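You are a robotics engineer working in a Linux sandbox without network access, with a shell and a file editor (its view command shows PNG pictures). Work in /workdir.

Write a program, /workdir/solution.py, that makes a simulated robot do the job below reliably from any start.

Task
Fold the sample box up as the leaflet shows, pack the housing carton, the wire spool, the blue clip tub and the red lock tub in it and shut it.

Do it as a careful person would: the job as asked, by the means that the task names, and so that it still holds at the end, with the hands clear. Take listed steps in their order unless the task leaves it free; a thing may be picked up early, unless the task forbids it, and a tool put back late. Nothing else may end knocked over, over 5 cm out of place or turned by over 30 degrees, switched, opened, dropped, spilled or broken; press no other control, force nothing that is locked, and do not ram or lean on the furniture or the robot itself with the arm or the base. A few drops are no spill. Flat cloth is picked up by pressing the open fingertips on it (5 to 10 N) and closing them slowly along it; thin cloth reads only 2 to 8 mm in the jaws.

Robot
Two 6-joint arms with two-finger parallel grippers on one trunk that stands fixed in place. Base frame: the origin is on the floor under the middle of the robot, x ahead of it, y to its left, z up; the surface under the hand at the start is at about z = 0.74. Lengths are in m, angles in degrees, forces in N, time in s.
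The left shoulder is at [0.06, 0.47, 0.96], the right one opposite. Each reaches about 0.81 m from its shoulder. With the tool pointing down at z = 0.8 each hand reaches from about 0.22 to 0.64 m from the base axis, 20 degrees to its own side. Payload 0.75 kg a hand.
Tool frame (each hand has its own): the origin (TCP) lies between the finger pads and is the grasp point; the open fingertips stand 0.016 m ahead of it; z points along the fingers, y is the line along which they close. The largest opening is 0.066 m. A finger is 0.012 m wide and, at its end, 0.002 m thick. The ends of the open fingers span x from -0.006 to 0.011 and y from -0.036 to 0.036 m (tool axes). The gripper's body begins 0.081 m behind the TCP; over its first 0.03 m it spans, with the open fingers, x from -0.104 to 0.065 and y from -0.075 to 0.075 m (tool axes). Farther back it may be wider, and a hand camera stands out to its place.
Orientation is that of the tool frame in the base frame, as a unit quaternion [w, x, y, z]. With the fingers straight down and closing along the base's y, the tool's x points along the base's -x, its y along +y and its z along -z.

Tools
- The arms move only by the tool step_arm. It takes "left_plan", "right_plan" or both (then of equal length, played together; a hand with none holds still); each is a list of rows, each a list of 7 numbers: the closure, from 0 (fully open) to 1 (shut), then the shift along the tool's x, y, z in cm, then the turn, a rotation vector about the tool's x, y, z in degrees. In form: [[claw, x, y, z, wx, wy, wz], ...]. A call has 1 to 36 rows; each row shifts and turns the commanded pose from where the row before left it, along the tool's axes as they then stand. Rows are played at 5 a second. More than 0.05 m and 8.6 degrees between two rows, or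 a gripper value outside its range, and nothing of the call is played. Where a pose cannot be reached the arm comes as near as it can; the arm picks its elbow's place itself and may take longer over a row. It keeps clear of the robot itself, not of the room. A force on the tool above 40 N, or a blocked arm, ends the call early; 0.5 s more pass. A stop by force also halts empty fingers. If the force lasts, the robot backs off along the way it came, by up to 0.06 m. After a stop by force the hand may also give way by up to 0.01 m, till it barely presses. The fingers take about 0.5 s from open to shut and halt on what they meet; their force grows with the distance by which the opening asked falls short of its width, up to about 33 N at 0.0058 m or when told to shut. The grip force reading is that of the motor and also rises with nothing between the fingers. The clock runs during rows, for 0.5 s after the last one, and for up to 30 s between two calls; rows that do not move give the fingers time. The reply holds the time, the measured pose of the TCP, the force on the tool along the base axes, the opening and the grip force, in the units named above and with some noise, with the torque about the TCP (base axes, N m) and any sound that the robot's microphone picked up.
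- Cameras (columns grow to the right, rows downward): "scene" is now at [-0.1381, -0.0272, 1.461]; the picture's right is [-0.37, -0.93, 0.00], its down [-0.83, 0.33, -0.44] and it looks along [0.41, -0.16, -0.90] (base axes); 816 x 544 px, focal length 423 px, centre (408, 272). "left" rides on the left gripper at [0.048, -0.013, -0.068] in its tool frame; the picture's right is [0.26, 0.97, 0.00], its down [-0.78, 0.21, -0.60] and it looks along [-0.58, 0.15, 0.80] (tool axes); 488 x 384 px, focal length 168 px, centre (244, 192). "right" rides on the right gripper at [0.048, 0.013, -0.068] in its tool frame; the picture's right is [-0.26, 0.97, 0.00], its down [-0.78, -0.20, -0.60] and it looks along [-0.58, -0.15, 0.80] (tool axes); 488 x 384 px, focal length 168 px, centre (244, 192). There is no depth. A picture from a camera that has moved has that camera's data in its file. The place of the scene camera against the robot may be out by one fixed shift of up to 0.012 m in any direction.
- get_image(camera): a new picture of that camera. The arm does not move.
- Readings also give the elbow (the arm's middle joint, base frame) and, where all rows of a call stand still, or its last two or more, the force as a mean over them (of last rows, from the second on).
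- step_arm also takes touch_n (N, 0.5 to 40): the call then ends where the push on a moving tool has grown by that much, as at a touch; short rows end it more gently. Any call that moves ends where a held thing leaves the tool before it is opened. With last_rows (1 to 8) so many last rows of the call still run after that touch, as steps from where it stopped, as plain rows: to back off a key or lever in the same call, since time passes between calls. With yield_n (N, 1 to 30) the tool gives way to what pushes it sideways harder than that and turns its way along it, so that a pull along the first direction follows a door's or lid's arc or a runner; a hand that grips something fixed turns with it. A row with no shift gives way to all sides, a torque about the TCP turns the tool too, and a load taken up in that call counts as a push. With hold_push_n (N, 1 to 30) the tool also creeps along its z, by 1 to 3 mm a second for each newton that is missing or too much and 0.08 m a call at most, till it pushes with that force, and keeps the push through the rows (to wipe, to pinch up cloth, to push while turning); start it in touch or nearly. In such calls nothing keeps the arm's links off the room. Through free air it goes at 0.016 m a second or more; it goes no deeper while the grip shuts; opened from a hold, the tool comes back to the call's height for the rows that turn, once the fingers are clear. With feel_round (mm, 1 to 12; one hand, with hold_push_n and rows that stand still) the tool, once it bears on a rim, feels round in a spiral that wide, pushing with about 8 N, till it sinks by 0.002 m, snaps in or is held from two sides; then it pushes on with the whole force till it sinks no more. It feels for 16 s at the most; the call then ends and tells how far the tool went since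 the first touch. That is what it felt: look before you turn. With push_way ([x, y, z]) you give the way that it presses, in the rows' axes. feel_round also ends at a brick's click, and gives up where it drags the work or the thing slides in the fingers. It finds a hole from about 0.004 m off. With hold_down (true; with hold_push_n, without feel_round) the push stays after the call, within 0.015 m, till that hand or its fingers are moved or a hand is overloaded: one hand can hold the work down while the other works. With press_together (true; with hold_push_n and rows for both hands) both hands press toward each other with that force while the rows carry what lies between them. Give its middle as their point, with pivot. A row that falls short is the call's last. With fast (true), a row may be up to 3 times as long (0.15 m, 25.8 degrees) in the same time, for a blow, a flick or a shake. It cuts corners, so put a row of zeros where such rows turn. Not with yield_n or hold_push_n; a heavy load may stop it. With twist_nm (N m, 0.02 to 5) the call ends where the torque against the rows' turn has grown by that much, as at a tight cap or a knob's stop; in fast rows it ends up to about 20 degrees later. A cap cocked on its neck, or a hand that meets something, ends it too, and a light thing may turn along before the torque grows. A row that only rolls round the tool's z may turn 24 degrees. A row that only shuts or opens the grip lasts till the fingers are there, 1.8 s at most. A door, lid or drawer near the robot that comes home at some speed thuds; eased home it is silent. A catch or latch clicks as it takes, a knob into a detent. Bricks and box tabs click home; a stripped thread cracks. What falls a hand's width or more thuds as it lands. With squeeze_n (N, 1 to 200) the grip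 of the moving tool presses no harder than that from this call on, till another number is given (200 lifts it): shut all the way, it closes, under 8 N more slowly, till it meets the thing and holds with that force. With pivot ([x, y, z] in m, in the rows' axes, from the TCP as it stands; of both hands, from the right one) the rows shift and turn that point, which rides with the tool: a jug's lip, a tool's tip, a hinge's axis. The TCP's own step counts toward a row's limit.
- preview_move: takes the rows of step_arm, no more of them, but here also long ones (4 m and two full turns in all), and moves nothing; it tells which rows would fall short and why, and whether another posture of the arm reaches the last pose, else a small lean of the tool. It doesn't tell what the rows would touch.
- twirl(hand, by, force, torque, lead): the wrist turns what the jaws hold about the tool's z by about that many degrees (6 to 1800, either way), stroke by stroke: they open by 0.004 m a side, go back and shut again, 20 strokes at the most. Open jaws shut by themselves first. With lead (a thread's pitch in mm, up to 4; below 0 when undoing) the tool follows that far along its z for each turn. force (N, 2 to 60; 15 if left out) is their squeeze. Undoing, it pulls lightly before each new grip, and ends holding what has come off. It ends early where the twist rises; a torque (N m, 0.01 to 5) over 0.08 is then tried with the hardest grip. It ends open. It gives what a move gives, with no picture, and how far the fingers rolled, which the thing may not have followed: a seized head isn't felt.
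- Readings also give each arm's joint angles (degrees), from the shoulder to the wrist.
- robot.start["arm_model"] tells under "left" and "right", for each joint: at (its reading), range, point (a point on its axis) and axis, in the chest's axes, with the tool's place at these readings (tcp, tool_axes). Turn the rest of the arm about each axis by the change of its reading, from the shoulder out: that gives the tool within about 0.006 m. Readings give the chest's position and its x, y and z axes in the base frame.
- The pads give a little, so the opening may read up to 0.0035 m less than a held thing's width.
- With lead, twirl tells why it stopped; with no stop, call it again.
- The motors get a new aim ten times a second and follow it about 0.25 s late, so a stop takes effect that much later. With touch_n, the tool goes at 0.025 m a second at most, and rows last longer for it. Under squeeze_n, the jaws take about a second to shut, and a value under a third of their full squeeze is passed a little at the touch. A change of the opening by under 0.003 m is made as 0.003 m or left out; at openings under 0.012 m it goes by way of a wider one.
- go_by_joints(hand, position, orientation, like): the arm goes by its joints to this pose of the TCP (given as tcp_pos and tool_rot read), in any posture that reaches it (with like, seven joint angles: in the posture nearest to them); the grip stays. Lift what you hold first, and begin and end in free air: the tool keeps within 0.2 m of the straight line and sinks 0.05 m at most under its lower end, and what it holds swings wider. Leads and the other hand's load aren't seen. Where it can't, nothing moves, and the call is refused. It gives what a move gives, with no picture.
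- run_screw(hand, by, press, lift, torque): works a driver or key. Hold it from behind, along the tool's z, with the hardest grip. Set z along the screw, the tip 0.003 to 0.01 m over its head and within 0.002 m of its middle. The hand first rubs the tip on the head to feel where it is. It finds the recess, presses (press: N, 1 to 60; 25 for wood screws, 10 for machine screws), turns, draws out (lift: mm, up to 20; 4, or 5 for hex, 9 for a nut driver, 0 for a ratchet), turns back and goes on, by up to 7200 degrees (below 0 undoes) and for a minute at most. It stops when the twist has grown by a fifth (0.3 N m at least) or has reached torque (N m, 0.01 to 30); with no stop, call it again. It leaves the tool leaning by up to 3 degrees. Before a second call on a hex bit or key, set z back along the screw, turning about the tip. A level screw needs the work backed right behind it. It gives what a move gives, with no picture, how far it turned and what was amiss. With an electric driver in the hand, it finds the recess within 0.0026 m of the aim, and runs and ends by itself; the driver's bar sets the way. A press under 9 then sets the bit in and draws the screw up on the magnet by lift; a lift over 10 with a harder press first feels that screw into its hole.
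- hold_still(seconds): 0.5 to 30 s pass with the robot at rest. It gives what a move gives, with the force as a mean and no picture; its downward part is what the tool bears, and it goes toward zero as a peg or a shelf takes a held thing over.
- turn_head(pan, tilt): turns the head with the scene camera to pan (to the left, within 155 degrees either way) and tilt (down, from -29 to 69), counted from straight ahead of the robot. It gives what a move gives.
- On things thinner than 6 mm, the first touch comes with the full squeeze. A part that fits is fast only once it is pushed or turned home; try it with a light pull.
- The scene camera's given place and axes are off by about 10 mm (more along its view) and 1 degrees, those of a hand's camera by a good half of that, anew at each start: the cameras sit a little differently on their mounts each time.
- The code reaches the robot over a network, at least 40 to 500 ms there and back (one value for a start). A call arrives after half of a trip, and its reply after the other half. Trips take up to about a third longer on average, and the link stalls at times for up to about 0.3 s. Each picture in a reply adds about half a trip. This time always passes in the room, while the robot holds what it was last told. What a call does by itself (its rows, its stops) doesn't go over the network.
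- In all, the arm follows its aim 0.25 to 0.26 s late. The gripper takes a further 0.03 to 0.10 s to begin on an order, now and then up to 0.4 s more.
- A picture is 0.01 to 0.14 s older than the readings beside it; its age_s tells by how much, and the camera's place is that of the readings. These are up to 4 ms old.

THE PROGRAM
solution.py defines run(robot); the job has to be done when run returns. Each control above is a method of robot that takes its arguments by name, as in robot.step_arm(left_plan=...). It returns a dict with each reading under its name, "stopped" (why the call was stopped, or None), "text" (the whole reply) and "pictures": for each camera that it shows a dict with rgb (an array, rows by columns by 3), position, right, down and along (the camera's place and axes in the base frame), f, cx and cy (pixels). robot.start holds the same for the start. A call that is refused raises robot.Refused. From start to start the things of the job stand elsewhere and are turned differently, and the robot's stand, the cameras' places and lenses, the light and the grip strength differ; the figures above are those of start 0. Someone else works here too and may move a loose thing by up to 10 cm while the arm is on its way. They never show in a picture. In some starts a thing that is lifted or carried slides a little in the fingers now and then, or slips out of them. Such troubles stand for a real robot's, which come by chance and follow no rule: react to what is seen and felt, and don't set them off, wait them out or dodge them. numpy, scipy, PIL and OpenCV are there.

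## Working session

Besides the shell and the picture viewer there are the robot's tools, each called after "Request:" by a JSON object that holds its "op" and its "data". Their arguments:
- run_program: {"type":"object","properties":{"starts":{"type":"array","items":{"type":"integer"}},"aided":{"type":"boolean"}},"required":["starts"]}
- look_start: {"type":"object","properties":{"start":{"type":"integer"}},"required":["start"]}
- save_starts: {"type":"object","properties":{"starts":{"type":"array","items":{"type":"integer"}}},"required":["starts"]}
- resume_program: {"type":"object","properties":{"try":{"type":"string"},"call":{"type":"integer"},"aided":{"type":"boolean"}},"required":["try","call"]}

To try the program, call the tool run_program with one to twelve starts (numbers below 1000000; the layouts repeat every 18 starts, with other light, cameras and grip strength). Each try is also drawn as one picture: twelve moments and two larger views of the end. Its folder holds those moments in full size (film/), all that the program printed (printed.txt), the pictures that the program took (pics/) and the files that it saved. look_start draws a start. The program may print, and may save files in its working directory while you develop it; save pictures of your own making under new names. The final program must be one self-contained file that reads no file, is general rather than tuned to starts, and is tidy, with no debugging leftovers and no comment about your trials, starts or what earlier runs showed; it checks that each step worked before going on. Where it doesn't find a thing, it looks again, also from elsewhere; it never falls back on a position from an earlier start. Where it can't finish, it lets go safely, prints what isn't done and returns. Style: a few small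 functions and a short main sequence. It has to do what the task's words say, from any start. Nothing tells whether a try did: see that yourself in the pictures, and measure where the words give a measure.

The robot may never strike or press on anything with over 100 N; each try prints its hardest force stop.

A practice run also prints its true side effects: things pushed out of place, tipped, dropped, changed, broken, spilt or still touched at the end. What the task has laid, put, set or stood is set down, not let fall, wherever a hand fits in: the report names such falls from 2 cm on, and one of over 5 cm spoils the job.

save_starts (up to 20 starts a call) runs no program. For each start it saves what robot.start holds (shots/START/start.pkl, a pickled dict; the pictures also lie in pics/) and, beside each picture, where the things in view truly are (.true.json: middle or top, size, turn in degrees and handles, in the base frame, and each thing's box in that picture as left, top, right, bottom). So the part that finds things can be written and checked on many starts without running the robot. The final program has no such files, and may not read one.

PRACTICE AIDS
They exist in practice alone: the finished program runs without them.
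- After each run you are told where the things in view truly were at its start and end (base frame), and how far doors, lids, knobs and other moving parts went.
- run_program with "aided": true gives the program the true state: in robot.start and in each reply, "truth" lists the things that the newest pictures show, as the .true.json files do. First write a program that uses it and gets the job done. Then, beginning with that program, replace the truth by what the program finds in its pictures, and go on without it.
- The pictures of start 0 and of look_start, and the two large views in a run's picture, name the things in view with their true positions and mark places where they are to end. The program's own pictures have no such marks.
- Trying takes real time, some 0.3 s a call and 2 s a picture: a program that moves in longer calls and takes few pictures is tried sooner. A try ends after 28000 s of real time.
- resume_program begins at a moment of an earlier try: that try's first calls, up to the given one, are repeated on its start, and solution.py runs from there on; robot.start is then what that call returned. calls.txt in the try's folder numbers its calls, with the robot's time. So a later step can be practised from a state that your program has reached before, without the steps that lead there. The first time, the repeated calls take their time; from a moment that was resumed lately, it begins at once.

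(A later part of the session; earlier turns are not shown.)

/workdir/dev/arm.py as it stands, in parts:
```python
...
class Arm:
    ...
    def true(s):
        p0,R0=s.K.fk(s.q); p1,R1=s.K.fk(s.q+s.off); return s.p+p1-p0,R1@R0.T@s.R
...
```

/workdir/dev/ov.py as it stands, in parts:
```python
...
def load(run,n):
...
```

```bash
cd /workdir; cat src/dev.py; echo ------; cat src/p1.py; echo ------; cat src/e14.py; echo -----; cat src/e10.py
```

```text
from lib import *
import pickle,sys,os,shutil,glob
NAMES={'right side':'near side','left side':'far side','right front ear':'near front ear','left front ear':'far front ear','right back ear':'near back ear','left back ear':'far back ear','front wall':'front','wall top':'top','inner wall':'inner','back wall':'back','lid':'lid','lid flap':'flap','left lid wing':'far wing','right lid wing':'near wing'}
np.set_printoptions(suppress=True,precision=1,linewidth=200)
def short(n): return ''.join(w[0] for w in n.split()) if ' ' in n else n
fm=lambda v,d=0:','.join(f'{x:.{d}f}' for x in v)
class Link:
    def __init__(s,robot,owner): s.r,s.o,s.Refused=robot,owner,robot.Refused
    def __getattr__(s,k):
        def f(**a):
            s.o.n+=1; r=getattr(s.r,k)(**a); s.o.learn(r); return r
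        return f
class Dev(Folder):
    def __init__(s,robot,resume=None):
        s.out=open('out.txt','w'); s.states={}; shutil.copy('/workdir/src/lib.py','lib_copy.txt')
        if resume:
            S=pickle.load(open(sorted(glob.glob(f'/workdir/runs/{resume}*/state.pkl'))[-1],'rb')); t=min(S,key=lambda t:abs(t-robot.start['time'])); s.states={k:v for k,v in S.items() if k<=t}
            vars(s).update(pickle.loads(S[t])); s.robot=Link(robot,s); s.say('resumed at',t,robot.start['time']); s.shown={}; s.learn(robot.start); s.take(robot.start)
        else:
            s.truth=Box(lying(0,0,0)); s.tilt=0; s.shown={}; s.n=0; s.things={}; s.learn(robot.start); Folder.__init__(s,Link(robot,s),robot.start)
    def say(s,*a): print(s.n,*a,file=s.out,flush=True)
    def learn(s,r):
        s.truth=Box(s.truth.pose,s.truth.angles)
        for x in r.get('truth') or []:
            if x['name']=='sample box': s.truth.pose=lying(x['centre'][0]*1e3,x['centre'][1]*1e3,x['yaw']+180); s.tilt=(round(x['centre'][2]*1e3-741.5),x['tilt'])
            elif x['name'][11:] in NAMES: s.truth.angles[NAMES[x['name'][11:]]]=x['now']
            else: s.things[x['name']]=x
    def save(s):
        s.states[s.reply['time']]=pickle.dumps({k:v for k,v in vars(s).items() if k not in('out','states','robot','brightest')}|{'brightest':{}}); pickle.dump(s.states,open('state.pkl','wb'))
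    def jump(s,*a): Folder.jump(s,*a); s.save()
    def move_both(s,plans,**k):
        try: Folder.move_both(s,plans,**k); s.save()
        finally:
            f=sys._getframe(1)
            while f.f_code.co_name in('move','move_both','stroke'): f=f.f_back
            for a in plans: s.note(f.f_code.co_name,a)
    def cheat(s,pose=True): s.box=Box(s.truth.pose if pose else s.box.pose,s.truth.angles)
    def picture(s,arm):
        p=Folder.picture(s,arm); os.makedirs('d',exist_ok=True); pickle.dump(dict(pose=p.pose,tool=arm.pose,gains=s.gains[arm.name],box=s.box,truth=s.truth,tilt=s.tilt,gap=arm.opening,things=s.things),open(f'd/{s.n:03d}_{arm.name}.pkl','wb')); return p
    def note_fit(s,arm,picture,fit):
        m=fit.model
        if isinstance(m,Box):
            d=inv(s.truth.pose)@m.pose; s.say('fit',arm.name[0],f's{fit.support:.2f}',fm(d[:3,3],1),fm(rotvec(d),1),*[f'{short(k)}={v:.0f}/{s.truth.angles[k]:.0f}' for k,v in m.angles.items() if abs(v-s.truth.angles[k])>2.5])
        else: s.say('fingers',f's{fit.support:.2f}',fm(twist_of(m.pose),1))
    def note(s,tag,a):
        b=s.truth; Bi=inv(b.pose); p=apply(Bi@a.pose,(3.4,0,16)); e=p-apply(Bi@a.aim,(3.4,0,16))
        now={short(k):round(v) for k,v in b.angles.items()}; now['@']=fm([*b.pose[:2,3],rotvec(b.pose)[2]])+(str(s.tilt) if s.tilt and (abs(s.tilt[0])>1 or s.tilt[1]) else '')
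        d=' '.join(f'{k}={v}' for k,v in now.items() if (v!=s.shown.get(k) if k=='@' else abs(v-s.shown.get(k,0))>1 and not s.shown.update({k:v}))); s.shown['@']=now['@']
        ex=[l for l in s.reply['text'].split('\n') if any(w in l for w in('sound','click','thud','hear','stopped in','out of reach'))]
        r=Bi[:3,:3]@rotvec(a.pose@inv(a.aim))
        s.say(tag[:8],a.name[0],fm(p),'e',fm(e),*(['r',fm(r)] if np.abs(r).max()>1.5 else []),f'g{a.opening:.0f}/{a.grip:.0f} F{np.linalg.norm(s.reply[a.name+"_contact_force"]):.0f}',d,*[x[:70] for x in ex])
    def begin(s):
        s.box=Box(find_blank(s.overview())) if 0 else None
        s.park(s.left); s.park(s.right); s.robot.turn_head(pan=0,tilt=58); s.box=Box(find_blank(s.overview())); s.stays=[s.box.pose]
        s.survey(s.right,VIEWS); s.park(s.right); s.survey(s.left,VIEWS); s.park(s.left)
        for a in (s.left,s.right): s.say(a.name,np.degrees(a.offset),twist_of(a.mount@inv(a.given_mount),a.mount[:3,3]))
        s.say('box',twist_of(inv(s.truth.pose)@s.box.pose))
    def quick(s,arm,name,to):
        c=np.array(s.things[name]['centre'])*1e3+[1,-5,0]; g=shift(c[0],c[1],745)@turn(Z,-60)@tip(-1); h=shift(*to,745)@turn(Z,-60)@tip(-1)
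        s.jump(arm,shift(z=80)@g); s.move(arm,Step(gap=OPEN),Step(g,pace=12),Step(gap=0,rows=4),Step(shift(z=50)@g),Step(shift(z=50)@h),Step(h,pace=10),Step(gap=OPEN,rows=3),Step(shift(z=80)@h))
class Cheat(Dev):
    gauge=(1,-5)
    def see(s,arm,slid=6,**g):
        s.picture(arm); s.box=Box(shift(*s.gauge)@s.truth.pose,s.truth.angles)
------
def holding(place, yaw, lean):
    return place @ shift(z=7) @ turn(Z, yaw) @ turn(X, lean) @ tip(-1)
def pack(F, name, slot):
    t=F.things[name]; c=np.array(t['centre'])*1e3+[1,-5,0]; item=shift(c[0],c[1],TABLE)@turn(Z,t['yaw']); arm=F.left
    yaws=(90,270) if 'carton' in name else range(0,360,30)
    goal=F.box.pose@shift(*slot,CARD/2)
    for lean in (0,15,25,35):
        P={(y,v):[holding(item,y,lean)]+[shift(z=60)@blend(holding(item,y,lean),holding(goal,v,lean),t) for t in np.linspace(0,1,4)]+[holding(goal,v,lean)] for y in yaws for v in (0,90,180,270)}
        y=arm.easiest(P)
        if arm.margin(P[y])>8: break
    g,*_,h=P[y]
    F.say(name,t['size'],lean,y)
    F.jump(arm,shift(z=70)@g); F.move(arm,Step(gap=OPEN),Step(g,pace=12),Step(gap=0,rows=4)); w=arm.opening
    F.move(arm,Step(shift(z=62)@g),Step(shift(z=59)@h),Step(h,pace=10),Step(rows=2),Step(gap=w+12,rows=3),Step(shift(z=70)@h))
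def beside(F,wall,x,z,lean,gap,finger,camera):
    return F.box.frame(wall,0)@shift(x,0,z)@turn(Y,lean)@tip(camera,finger*gap/2)
def shut(F):
    left,right=F.left,F.right
    def under(back,lid,reach,lean,camera):
        depth=3.5+(154.4-reach)*np.tan(np.radians(max(0,102-lean-back-lid)))
        x,_,z=apply(inv(F.box.frame('back',0))@F.box.bent(back=back,lid=lid).frame('lid'),(reach,0,-depth))
        return beside(F,'back',x,z,lean,0,0,camera)
    b,l=F.box.angles['back'],F.box.angles['lid']
    way=[(b-5,l,140,45),(50,l,135,42),(88,0,125,35),(91,20,105,30),(91,60,100,25),(91,72,100,25),(91,82,100,25),(91,92,100,25)]
    camera=right.easiest({c:[under(*w,c) for w in way] for c in (1,-1)})
    def go(i,**k): return [Step(under(*w,camera),0,**k) for w in np.linspace(way[i],way[i+1],8)[1:]]
    horn=beside(F,'front',-5.5,48.5,36,11,1,CAMERA)
    F.jump(left,shift(z=50)@horn); F.move(left,Step(gap=11),Step(horn,pace=10),Step(push=13,rows=3))
    out=-F.box.pose[:3,1]*45
    F.jump(right,shift(*out)@shift(z=60)@under(*way[0],camera)); F.move(right,Step(shift(*out)@under(*way[0],camera),0,pace=12),Step(under(*way[0],camera),pace=10))
    for i in range(6):
        F.move(right,*go(i))
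        if i>=3: F.picture(left)
    F.move(left,Step(push=0,rows=2),Step(beside(F,'front',25,75,36,11,1,CAMERA),pace=8))
    F.move(right,*go(6),Step(push=6,rows=3)); F.picture(left)
    F.move(right,Step(push=0),Step(shift(z=15)@right.aim,pace=3),Step(shift(z=90)@right.aim),Step(rows=15)); F.picture(left)
------
def poking(F,name,reach,depth,lean,camera,**angles):
    place=apply(F.box.bent(**angles).frame(name),(reach,0,-depth))
    return pose_of(F.box.pose[:3,:3],place)@turn(X,-lean)@turn(Z,90)@tip(camera)
def shut(F):
    left,right=F.left,F.right
    def under(back,lid,reach,lean,camera):
        depth=2.5+(154.4-reach)*np.tan(np.radians(max(0,102-lean-back-lid)))
        return poking(F,'lid',reach,depth,-lean,camera,back=back,lid=lid)
    b,l=F.box.angles['back'],F.box.angles['lid']
    way=[(b-5,l,140,45),(50,l,135,42),(88,0,125,35),(90,20,100,30),(90,44,55,22),(90,68,55,20),(90,79,55,20),(90,90,55,20)]
    camera=right.easiest({c:[under(*w,c) for w in way] for c in (1,-1)})
    def go(i,**k): return [Step(under(*w,camera),0,**k) for w in np.linspace(way[i],way[i+1],8)[1:]]
    def flap(lid,angle,reach): return Step(poking(F,'flap',reach,2.5,45,CAMERA,back=90,lid=lid,flap=angle),0,0,pace=8)
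    horn=poking(F,'top',4,1.5,42,CAMERA)
    F.jump(left,shift(z=50)@horn); F.move(left,Step(gap=0),Step(horn,pace=10),Step(push=14,rows=3))
    out=-F.box.pose[:3,1]*45
    F.jump(right,shift(*out)@shift(z=60)@under(*way[0],camera)); F.move(right,Step(shift(*out)@under(*way[0],camera),0,pace=12),Step(under(*way[0],camera),pace=10))
    F.move(right,*go(0),*go(1),*go(2)); F.move(right,*go(3))
    F.move(left,Step(push=0,rows=2),flap(68,55,60))
    F.move(right,*go(4)); F.picture(left)
    F.move(left,flap(68,50,24),*[flap(68,a,24) for a in sweep(60,108)]); F.picture(left)
    F.move_both({right:go(5),left:[flap(*w) for w in np.linspace((68,108,24),(79,104,20),8)[1:]]}); F.picture(left)
    F.move(right,Step(under(90,84,55,20,camera),push=4,rows=3))
    F.move(left,flap(79,30,50))
    F.move(right,Step(under(*way[-1],camera),push=6,rows=4),Step(push=14,rows=3),Step(rows=30)); F.picture(left)
    F.move(right,Step(push=0),Step(shift(z=15)@right.aim,pace=3),Step(shift(z=90)@right.aim),Step(rows=15)); F.picture(left)
def run(robot):
    F=Cheat(robot,'041'); R,L=F.right,F.left
    F.see(L); shut(F); F.park(L); F.park(R); F.overview()
-----
def run(robot):
    F=Dev(robot,'021_start17'); R,L=F.right,F.left
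    F.quick(L,'blue clip tub',(450,260)); F.park(L)
    F.fold_side('far side',-55,-1); F.carry(R,lying(365,-90,0)); F.release(R); F.see(R,**{'far side':(80,95)})
    F.fold_side('near side',45,1); F.carry(R,lying(322,-33,0)); F.release(R); F.see(R,**{'near side':(80,95)})
    F.pin(R,-200)
    F.fold_ear(L,'far front ear'); F.fold_ear(L,'near front ear')
    F.unpin(R); F.pin(L,160)
    F.fold_ear(R,'near back ear'); F.fold_ear(R,'far back ear'); F.unpin(L)
    F.lift_front(); F.fold_front(); F.overview()
```

```bash
cd /workdir; for f in fake dry st ov mont maps t_items t_it; do echo "#### $f"; cat dev/$f.py; done; ls shots; ls shots/0 shots/0/pics; ls runs | tr '\n' ' '; cat src/e12.py
```

```text
#### fake
import sys,pickle,json,numpy as np,runpy,os
sys.path.insert(0,'/workdir/dev'); sys.path.insert(0,'/workdir/src'); sys.dont_write_bytecode=True
from kin import *
import lib
HB=[((-104,-75,-150),(65,75,-81)),((-8,-20,-81),(16,20,16)),((-40,-40,-240),(40,40,-150))]
def grid(a,b): return np.stack(np.meshgrid(*[np.linspace(u,v,9) for u,v in zip(a,b)]),-1).reshape(-1,3)
HP=np.r_[grid(*HB[0]),grid(*HB[1]),grid(*HB[2])]; NB=729
def box_d(p,a,b):
    e=np.maximum(a-p,p-b); return (np.linalg.norm(np.maximum(e,0),axis=1)+np.minimum(e.max(1),0)).min()
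class Fake:
    """kinematics only; pictures are flat renderings of the program's own idea of the box"""
    class Refused(Exception): pass
    def __init__(s,n):
        s.start=pickle.load(open(f'/workdir/shots/{n}/start.pkl','rb')); d=json.load(open(f'/workdir/shots/{n}/pics/000_scene.true.json')); s.start['truth']=d if isinstance(d,list) else d['things']
        s.r=dict(s.start); s.K={h:Kin(s.start['arm_model'][h]) for h in ('left','right')}; s.t=0; s.near={}; s.Q={h:[] for h in s.K}
        s.mount={h:lib.inv(s.tool(h))@lib.camera_pose(s.start['pictures'][h]) for h in s.K}
    def tool(s,h): return lib.pose_of(qmat(s.r[h+'_tool_rot']),1e3*np.array(s.r[h+'_tcp_pos']))
    def put(s,h,p,R,like=None):
        q,e=s.K[h].ik(p,R,np.radians(like or s.r[h+'_joint angles'])[J6]); s.Q[h].append(np.degrees(q))
        s.r.update({h+'_tcp_pos':list(p),h+'_tool_rot':quat(R),h+'_joint angles':list(np.degrees(np.insert(q,2,0)))})
    def check(s):
        f=sys._getframe(1)
        while f.f_code.co_name in('move','move_both','jump','f','step_arm','go_by_joints'): f=f.f_back
        T={h:s.tool(h) for h in s.K}; d={}
        for a,b in(('left','right'),('right','left')):
            p=lib.apply(T[a],HP); q=lib.apply(lib.inv(T[b]),p)
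            d['hands']=min(d.get('hands',1e9),*[box_d(q,*B) for B in HB]); d['plat']=min(d.get('plat',1e9),box_d(p,(-500,-900,0),(170,900,830))); d['table']=min(d.get('table',1e9),p[:NB,2].min()-740)
        if os.environ.get('V') and d['plat']<-30: print(d,[(T[h][:3,3].round(),T[h][:3,2].round(2)) for h in T])
        for k,v in d.items():
            if v<(25 if k=='hands' else 12): key=(f.f_code.co_name,f.f_back.f_lineno,k); s.near[key]=min(s.near.get(key,1e9),round(v))
    def go_by_joints(s,hand,position,orientation,like=None): s.put(hand,np.array(position),qmat(orientation),like); s.t+=2; s.check(); return dict(s.r)
    def step_arm(s,left_plan=None,right_plan=None,**k):
        for i in range(len(left_plan or right_plan)):
            s.check()
            for h,row in [(h,pl[i]) for h,pl in (('left',left_plan),('right',right_plan)) if pl]:
                assert np.linalg.norm(row[1:4])<=5 and np.linalg.norm(row[4:])<=8.6 and 0<=row[0]<=1,row
                R=qmat(s.r[h+'_tool_rot']); s.put(h,s.r[h+'_tcp_pos']+R@row[1:4]/100,R@rv(np.radians(row[4:]))); s.r[h+'_opening']=.066*(1-row[0]) if row[0]<1 else .045
        s.t+=len(left_plan or right_plan)*.2+.8; return dict(s.r)
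    def get_image(s,camera):
        d=dict(s.start['pictures'][camera])
        if camera!='scene':
            C=s.tool(camera)@s.mount[camera]; d.update(position=C[:3,3]/1e3,right=C[:3,0],down=C[:3,1],along=C[:3,2])
            b=[x for x in s.r['truth'] if x['name']=='sample box'][0]; B=lib.Box(lib.lying(b['centre'][0]*1e3,b['centre'][1]*1e3,b['yaw']+180))
            v,u=np.mgrid[:384,:488]; ray=np.c_[(u.ravel()+.5-d['cx'])/d['f'],(v.ravel()+.5-d['cy'])/d['f'],np.ones(u.size)]
            m=B.covers(C[:3,3],lib.apply(C,ray*900)).any(0).reshape(384,488); d['rgb']=np.where(m[...,None],[140,113,82],[105,105,105]).astype('u1')
        return dict(pictures={camera:d},truth=s.r['truth'])
    def turn_head(s,**k): return dict(s.r)
    def hold_still(s,**k): return dict(s.r)
if __name__=='__main__':
    os.makedirs('/tmp/f',exist_ok=True); os.chdir('/tmp/f'); F=Fake(int(sys.argv[1]) if len(sys.argv)>1 else 17); runpy.run_path('/workdir/solution.py')['run'](F)
    print('ok',round(F.t),'s',F.near)
    for h,Q in F.Q.items():
        if Q: print(h,np.min(Q,0).round(),np.max(Q,0).round())
#### dry
# dry run of a resumed experiment: dry.py START RUN CALL
import sys,pickle,glob,os,runpy
sys.argv,a=sys.argv[:2],sys.argv
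from fake import *
import dev
F=Fake(int(a[1])); S=pickle.load(open(sorted(glob.glob(f'/workdir/runs/{a[2]}*/state.pkl'))[-1],'rb')); S={t:pickle.loads(v) for t,v in S.items()}; t=min(S,key=lambda t:abs(S[t]['n']-int(a[3])))
print('state at call',S[t]['n']); F.start=F.start|S[t]['reply']|{'pictures':F.start['pictures']}; F.r=dict(F.start); b=S[t]['truth'].pose
F.r['truth']=F.start['truth']=[dict(name='sample box',centre=b[:3,3]/1e3,yaw=lib.rotvec(b)[2]-180,tilt=0)]
def see(s,arm,slid=0,**g): s.box=s.box.bent(**{k:v[-1] for k,v in g.items()})
dev.Dev.see=see; dev.Dev.cheat=lambda s,*a:None
os.chdir('/tmp/f'); runpy.run_path('/workdir/solution.py')['run'](F); print('ok',round(F.t),'s',F.near)
for h,Q in F.Q.items():
    if Q: print(h,np.min(Q,0).round(),np.max(Q,0).round())
#### st
import sys,pickle,glob
sys.path.insert(0,'/workdir/src'); sys.dont_write_bytecode=True
from dev import *
def state(run,call):
    S=pickle.load(open(sorted(glob.glob(f'/workdir/runs/{run}*/state.pkl'))[-1],'rb')); S=[pickle.loads(v) for v in S.values()]; d=min(S,key=lambda d:abs(d['n']-call))
    F=Dev.__new__(Dev); vars(F).update(d); return F
def q(arm,path):
    j=None
    for p in path:
        try: j=arm.inverse(p,j); print(np.degrees(j).round())
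        except Trouble as e: print(e)
#### ov
import sys,glob,pickle,json; sys.dont_write_bytecode=True; sys.path.insert(0,'/workdir/src')
from dev import *
from PIL import Image
def load(run,n):
    R=sorted(glob.glob(f'/workdir/runs/{run}*'))[-1]
    ds=sorted(glob.glob(R+'/d/*.pkl'),key=lambda f:int(os.path.basename(f).split('_')[0]))
    ps=[f for f in sorted(glob.glob(R+'/pics/*.png'),key=lambda f:int(os.path.basename(f).split('_')[0])) if 'scene' not in f and '/000_' not in f]
    ps=ps[-len(ds):]
    out=[]
    for d,p in zip(ds,ps):
        k=int(os.path.basename(d).split('_')[0])
        if n is not None and k not in n: continue
        D=pickle.load(open(d,'rb')); j=json.load(open(p[:-3]+'json')); j['rgb']=np.array(Image.open(p).convert('RGB'))
        out.append((k,Picture(j,D['pose'],D['gains']),D,j))
    return out
def draw(pic,j,box,sc=2,col=(0,255,0),im=None):
    if im is None:
        im=cv2.resize((255*(j['rgb'][...,::-1]/255.)**.75).astype('u1'),None,fx=sc,fy=sc,interpolation=cv2.INTER_CUBIC)
    e=box.edges(pic.pose[:3,3])
    for u,v in (pic.project(e.points)+.5)*sc-.5: cv2.circle(im,(int(round(u)),int(round(v))),1,col,-1)
    return im
if __name__=='__main__':
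    ims=[]
    for k,pic,D,j in load(sys.argv[1],[int(a) for a in sys.argv[2:]] or None):
        im=draw(pic,j,Box(shift(0,-5)@D['truth'].pose,D['truth'].angles)); cv2.putText(im,str(k),(4,16),0,.55,(0,255,255),2); ims.append(im)
    cv2.imwrite('/workdir/v/a.png',np.hstack(ims))
#### mont
import sys,glob,cv2,numpy as np
# mont.py run [cols] [scale] [select...]
run=sorted(glob.glob(f'/workdir/runs/{sys.argv[1]}*'))[-1]; cols=int(sys.argv[2]); sc=float(sys.argv[3])
fs=[f for f in sorted(glob.glob(run+'/pics/*.png'),key=lambda f:int(f.split('/')[-1].split('_')[0])) if '/000_' not in f]
if len(sys.argv)>4: fs=eval('fs['+sys.argv[4]+']') if ':' in sys.argv[4] else [f for f in fs if f.split('/')[-1].split('_')[0].lstrip('0') in sys.argv[4:]]
ims=[]
for f in fs:
    im=cv2.imread(f)
    if 'scene' in f:
        import json; d=json.load(open(f[:-3]+'json')); Q=(np.array([.37,-.04,.8])-d['position'])@np.c_[d['right'],d['down'],d['along']]
        u,v=d['f']*Q[:2]/Q[2]+[408,272]; w=d['f']*.27/Q[2]; im=cv2.warpAffine(im,np.array([[244/w,0,244-u*244/w],[0,244/w,192-v*244/w]]),(488,384),flags=cv2.INTER_CUBIC)
    im=(255*(im/255.)**.75).astype('u1'); im=cv2.resize(im,None,fx=sc,fy=sc,interpolation=cv2.INTER_CUBIC if sc>1 else cv2.INTER_AREA); cv2.putText(im,f.split('/')[-1][:-4],(4,16),0,.55,(0,255,255),2); ims.append(im)
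while len(ims)%cols: ims.append(ims[0]*0)
cv2.imwrite('/workdir/v/a.png',np.vstack([np.hstack(ims[i:i+cols]) for i in range(0,len(ims),cols)]))
#### maps
import sys,pickle,json,numpy as np,cv2
sys.path.insert(0,'/workdir/src'); sys.dont_write_bytecode=True
from lib import *
ims=[]
for n in range(18):
    S=pickle.load(open(f'/workdir/shots/{n}/start.pkl','rb')); d=S['pictures']['scene']; P=Picture(d,camera_pose(d),colour_gains(d))
    im,v=P.top_view(P.rgb,TABLE,3); im=(255*(np.clip(im*v[...,None],0,255)/255)**.8).astype('u1')[::-1,::-1,::-1].copy()
    px=lambda x,y:(int((AREA[3]-y)/3),int((AREA[1]-x)/3))
    T=json.load(open(f'/workdir/shots/{n}/pics/000_scene.true.json')); T=T if isinstance(T,list) else T['things']
    for t in T:
        if not t['name'].startswith('sample') and 'centre' in t: cv2.circle(im,px(t['centre'][0]*1e3,t['centre'][1]*1e3),8,(255,0,255),1)
    B=Box(lying(350,-30,0))
    for f,(*_,o) in zip(B.frames(),PANELS.values()):
        cv2.polylines(im,[np.array([px(*p[:2]) for p in apply(f,[(u,v,0) for u,v in o])])],True,(0,255,0),1)
    cv2.putText(im,str(n),(4,20),0,.7,(0,255,255),2); ims.append(im[:215])
ims+= [ims[0]*0]*2
cv2.imwrite('/workdir/v/a.png',np.vstack([np.hstack(ims[i:i+4]) for i in range(0,20,4)]))
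#### t_items
from st import *
import json
F=state('039',219)
for n in range(18):
    d=json.load(open(f'/workdir/shots/{n}/pics/000_scene.true.json')); d=d if isinstance(d,list) else d['things']
    T={x['name']:x for x in d}; out=[]
    for k in ('housing carton','wire spool','blue clip tub','red lock tub'):
        if k not in T: out.append('-- not in view'); continue
        c=np.array(T[k]['centre'])*1e3; best=[]
        for a in (F.left,F.right):
            o=unit((c-a.shoulder)*(1,1,0))
            for lean in range(0,70,5):
                if a.margin([shift(c[0],c[1],z)@pointing(o*sin(lean)-Z*cos(lean),-o) for z in (760,830)])>3: best.append(f'{a.name[0]}{lean}'); break
        out.append(f"{c[0]:.0f},{c[1]:.0f} {'/'.join(best)}".ljust(18))
    print(n,fm(np.array(T['sample box']['centre'][:2])*1e3).ljust(9),*out)
#### t_it
from ov import *
ITEMS=('housing carton','wire spool','blue clip tub','red lock tub'); cols=[]
for n in range(18):
    S=pickle.load(open(f'/workdir/shots/{n}/start.pkl','rb')); d=S['pictures']['scene']; P=Picture(d,camera_pose(d),colour_gains(d))
    T=json.load(open(f'/workdir/shots/{n}/pics/000_scene.true.json')); T={t['name']:t for t in (T if isinstance(T,list) else T['things'])}; col=[]
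    for k in ITEMS:
        u,v=P.project(np.array(T[k]['centre'])*1e3).round().astype(int); im=np.clip(P.rgb[v-22:v+22,u-22:u+22],0,255).astype('u1')
        col.append(cv2.resize(im[...,::-1],(100,100),interpolation=cv2.INTER_CUBIC))
    cols.append(np.vstack(col))
top=np.hstack(cols)
ims=[np.clip(p.rgb,0,255).astype('u1')[...,::-1] for r,n in (('040',[219]),('039',[177])) for k,p,D,j in load(r,n)]
low=np.hstack(ims); low=np.pad(low,((0,0),(0,top.shape[1]-low.shape[1]),(0,0)))
cv2.imwrite('/workdir/v/a.png',np.vstack([top,low]))
0
1
10
11
12
13
14
15
16
17
2
3
4
5
6
7
8
9
shots/0:
pics
start.pkl

shots/0/pics:
000_left.json
000_left.png
000_left.true.json
000_right.json
000_right.png
000_right.true.json
000_scene.json
000_scene.png
000_scene.true.json
002_start12 003_start12 004_start12 004_start17 005_start12 006_start12 007_start12 008_start17 009_start17 010_start17 011_start17 012_start17 013_start17 014_start17 015_start17 016_start17 017_start17 018_start17 019_start17 020_start17 021_start1 021_start15 021_start17 021_start3 022_start17 023_start17 024_start17 025_start17 026_start17 027_start17 028_start17 029_start17 030_start17 031_start17 032_start17 033_start17 034_start17 035_start17 036_start17 037_start17 038_start17 039_start17 040_start17 041_start17 042_start17 043_start17 def holding(place, yaw, lean):
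    return place @ shift(z=7) @ turn(Z, yaw) @ turn(X, lean) @ tip(-1)
def pack(F, name, slot):
    t=F.things[name]; c=np.array(t['centre'])*1e3+[1,-5,0]; item=shift(c[0],c[1],TABLE)@turn(Z,t['yaw']); arm=F.left
    yaws=(90,270) if 'carton' in name else range(0,360,30)
    goal=F.box.pose@shift(*slot,CARD/2)
    for lean in (0,15,25,35):
        P={(y,v):[holding(item,y,lean)]+[shift(z=60)@blend(holding(item,y,lean),holding(goal,v,lean),t) for t in np.linspace(0,1,4)]+[holding(goal,v,lean)] for y in yaws for v in (0,90,180,270)}
        y=arm.easiest(P)
        if arm.margin(P[y])>8: break
    g,*_,h=P[y]
    F.say(name,t['size'],lean,y)
    F.jump(arm,shift(z=70)@g); F.move(arm,Step(gap=OPEN),Step(g,pace=12),Step(gap=0,rows=4)); w=arm.opening
    F.move(arm,Step(shift(z=62)@g),Step(shift(z=59)@h),Step(h,pace=10),Step(rows=2),Step(gap=w+12,rows=3),Step(shift(z=70)@h))
def beside(F,wall,x,z,lean,gap,finger,camera):
    return F.box.frame(wall,0)@shift(x,0,z)@turn(Y,lean)@tip(camera,finger*gap/2)
def shut(F):
    left,right=F.left,F.right
    def under(back,lid,reach,lean,camera):
        depth=3.5+(154.4-reach)*np.tan(np.radians(max(0,102-lean-back-lid)))
        x,_,z=apply(inv(F.box.frame('back',0))@F.box.bent(back=back,lid=lid).frame('lid'),(reach,0,-depth))
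        return beside(F,'back',x,z,lean,0,0,camera)
    b,l=F.box.angles['back'],F.box.angles['lid']
    way=[(b-5,l,140,45),(50,l,135,42),(88,0,125,35),(91,20,105,30),(91,60,100,25),(91,72,100,25),(91,82,100,25),(91,92,100,25)]
    camera=right.easiest({c:[under(*w,c) for w in way] for c in (1,-1)})
    def go(i,**k): return [Step(under(*w,camera),0,**k) for w in np.linspace(way[i],way[i+1],8)[1:]]
    horn=beside(F,'front',-5.5,48.5,36,11,1,CAMERA)
    F.jump(left,shift(z=50)@horn); F.move(left,Step(gap=11),Step(horn,pace=10),Step(push=13,rows=3))
    out=-F.box.pose[:3,1]*45
    F.jump(right,shift(*out)@shift(z=60)@under(*way[0],camera)); F.move(right,Step(shift(*out)@under(*way[0],camera),0,pace=12),Step(under(*way[0],camera),pace=10))
    for i in range(6):
        F.move(right,*go(i))
        if i>=3: F.picture(left)
    F.move(left,Step(push=0,rows=2),Step(beside(F,'front',25,75,36,11,1,CAMERA),pace=8))
    F.move(right,*go(6),Step(push=6,rows=3)); F.picture(left)
    F.move(right,Step(push=0),Step(shift(z=15)@right.aim,pace=3),Step(shift(z=90)@right.aim),Step(rows=15)); F.picture(left)
def run(robot):
    F=Cheat(robot,'039'); R,L=F.right,F.left; F.see(L); F.overview()
    for name,slot in [('housing carton',(36,-33)),('wire spool',(36,29)),('blue clip tub',(-36,-33)),('red lock tub',(-36,29))]: pack(F,name,slot)
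    F.see(L); shut(F); F.park(L); F.park(R); F.overview()
```

View /workdir/start0/pics/000_scene.png

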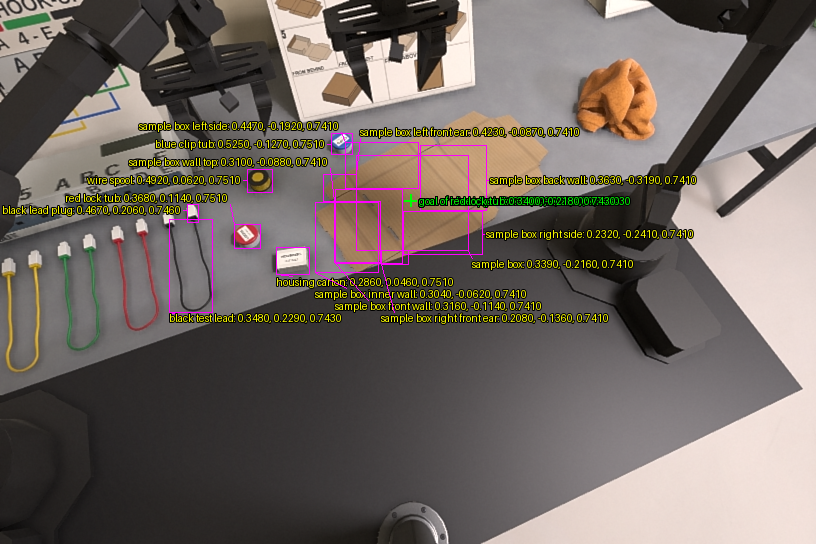

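```bash
cd /workdir/dev; python3 maps.py; python3 -c "
import json
for n in range(18):
    d=json.load(open(f'/workdir/shots/{n}/pics/000_scene.true.json')); d=d if isinstance(d,list) else d['things']
    T={x['name']:x for x in d}
    print(n,*[f\"{k.split()[0][:4]}({T[k]['centre'][0]*1e3:.0f},{T[k]['centre'][1]*1e3:.0f},{T[k]['yaw']:.0f})\" for k in ('sample box','housing carton','wire spool','blue clip tub','red lock tub')])
print([ (x['name'],x.get('size')) for x in d if not x['name'].startswith('sample box ')])
"
```

```text
0 samp(339,-216,-167) hous(286,46,-101) wire(492,62,-16) blue(525,-127,113) red(368,114,20)
1 samp(337,-103,-172) hous(460,242,18) wire(278,184,-10) blue(364,157,83) red(591,126,45)
2 samp(500,-327,139) hous(476,84,-108) wire(470,-47,18) blue(369,44,-155) red(601,-91,124)
3 samp(350,-116,-158) hous(304,216,91) wire(548,74,131) blue(396,130,-26) red(436,231,-134)
4 samp(421,-126,159) hous(322,191,9) wire(370,294,-61) blue(543,116,141) red(508,218,77)
5 samp(419,-222,165) hous(499,229,120) wire(310,235,-68) blue(288,85,-121) red(376,114,26)
6 samp(395,-155,-153) hous(492,177,-29) wire(499,44,-35) blue(578,235,-132) red(326,135,-49)
7 samp(517,-185,-180) hous(325,-167,40) wire(434,85,128) blue(531,151,6) red(447,165,1)
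8 samp(437,-83,156) hous(415,233,115) wire(502,177,65) blue(628,251,84) red(579,124,-164)
9 samp(444,-294,145) hous(302,57,2) wire(538,-26,-67) blue(299,180,-149) red(502,110,-172)
10 samp(303,-68,-159) hous(568,179,14) wire(273,174,24) blue(471,86,-83) red(412,159,79)
11 samp(380,-273,149) hous(543,160,7) wire(308,141,-15) blue(362,2,57) red(276,-46,-47)
12 samp(366,-6,-179) hous(530,300,135) wire(487,207,-156) blue(384,230,-55) red(291,220,-56)
13 samp(341,-224,162) hous(438,169,164) wire(418,62,60) blue(501,67,32) red(292,160,157)
14 samp(377,-211,145) hous(513,103,-119) wire(378,39,30) blue(432,174,-150) red(276,58,143)
15 samp(397,-85,154) hous(427,200,137) wire(561,115,86) blue(521,298,116) red(502,197,92)
16 samp(439,-238,-179) hous(324,112,1) wire(447,15,144) blue(585,-27,80) red(618,85,84)
17 samp(405,-88,-167) hous(526,156,96) wire(642,203,96) blue(338,178,103) red(302,339,-3)
[('sample box', [0.173, 0.163, 0.003]), ('housing carton', [0.054, 0.038, 0.022]), ('wire spool', [0.044, 0.044, 0.022]), ('blue clip tub', [0.044, 0.044, 0.022]), ('red lock tub', [0.044, 0.044, 0.022]), ('black lead plug', [0.015, 0.012, 0.037])]
```

View /workdir/v/a.png

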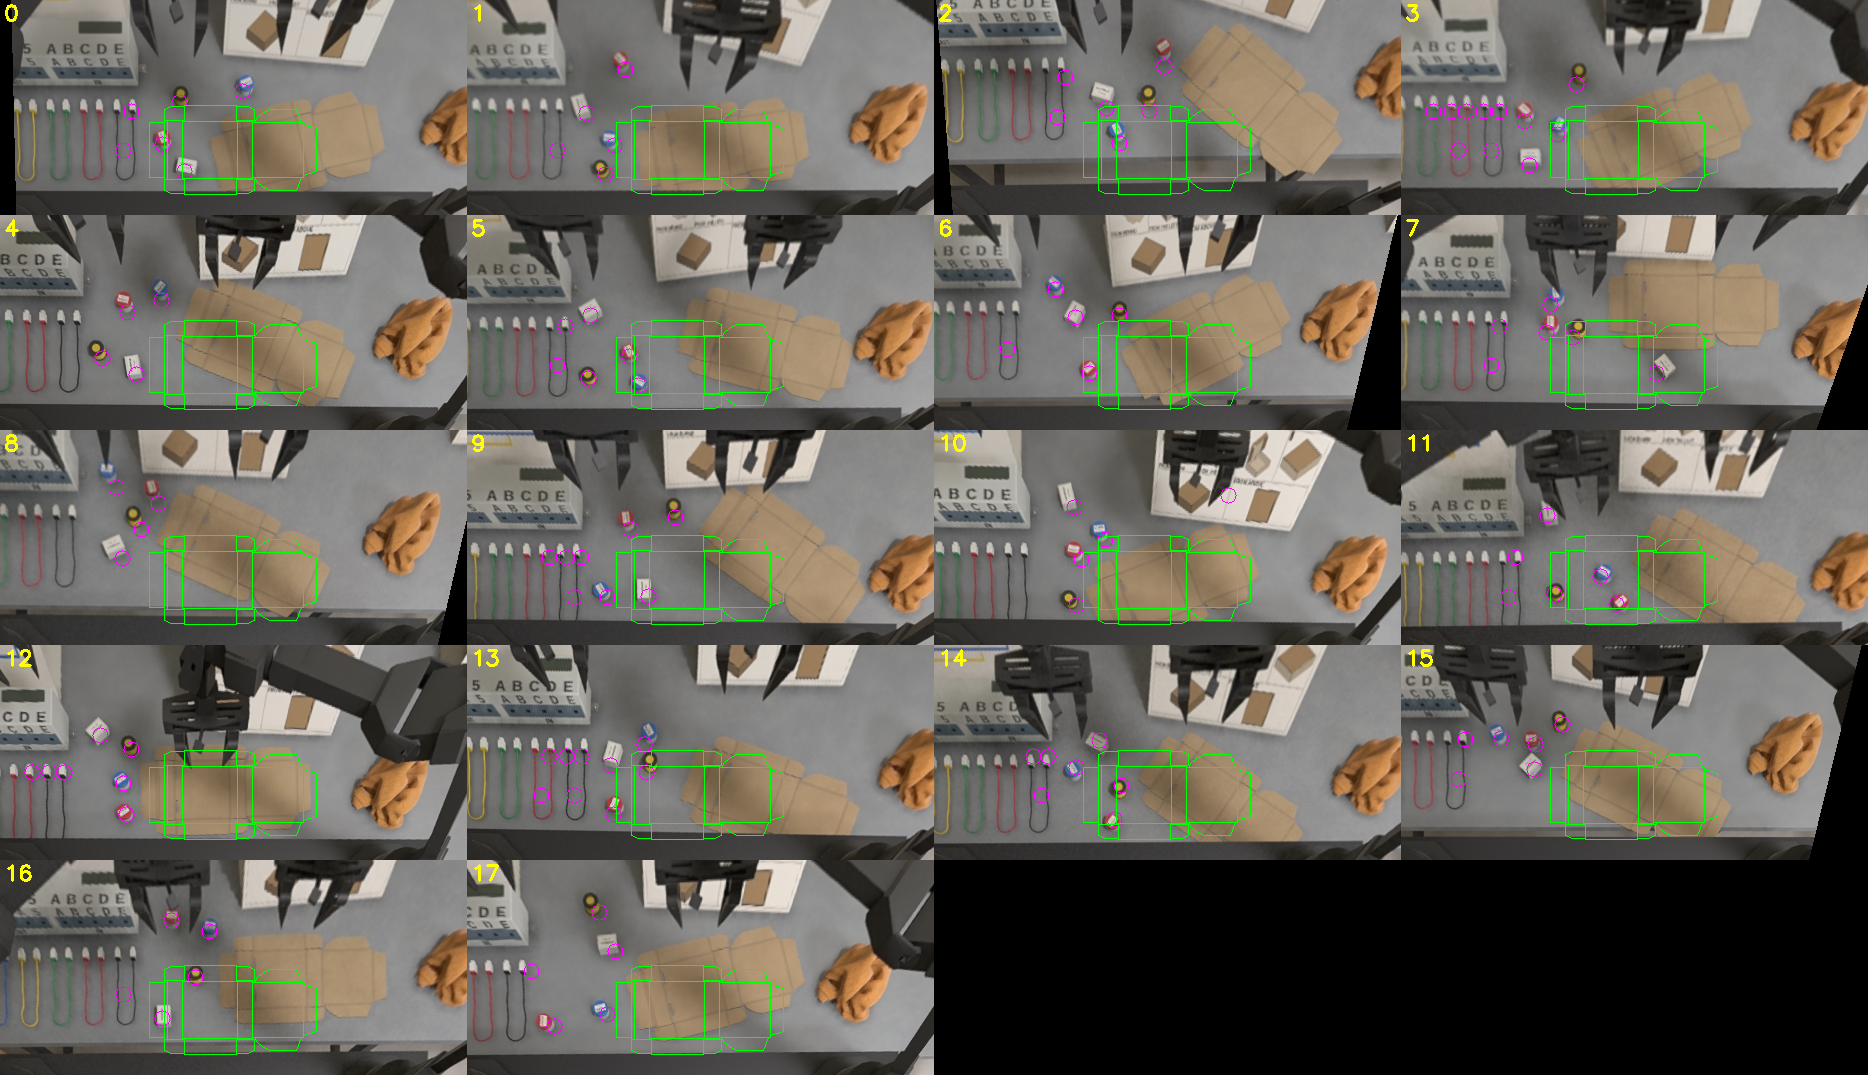

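```bash
cd /workdir/dev; python3 t_it.py; cat /workdir/runs/043*/printed.txt | tail -20; ls /workdir/runs/043*/ /workdir/runs/021_start1/pics
```

```text
/workdir/runs/021_start1/pics:
000_left.json
000_left.png
000_right.json
000_right.png
000_scene.json
000_scene.png
004_scene.json
004_scene.png
006_right.json
006_right.png
008_right.json
008_right.png
011_right.json
011_right.png
013_right.json
013_right.png
016_right.json
016_right.png
018_right.json
018_right.png
022_left.json
022_left.png
024_left.json
024_left.png
027_left.json
027_left.png
029_left.json
029_left.png
032_left.json
032_left.png
034_left.json
034_left.png
041_right.json
041_right.png
043_right.json
043_right.png
046_right.json
046_right.png
051_right.json
051_right.png
054_right.json
054_right.png
057_right.json
057_right.png
060_right.json
060_right.png
064_right.json
064_right.png

/workdir/runs/043_start17/:
calls.txt
d
film
film.png
lib_copy.txt
out.txt
pics
printed.txt
solution.py
state.pkl
```

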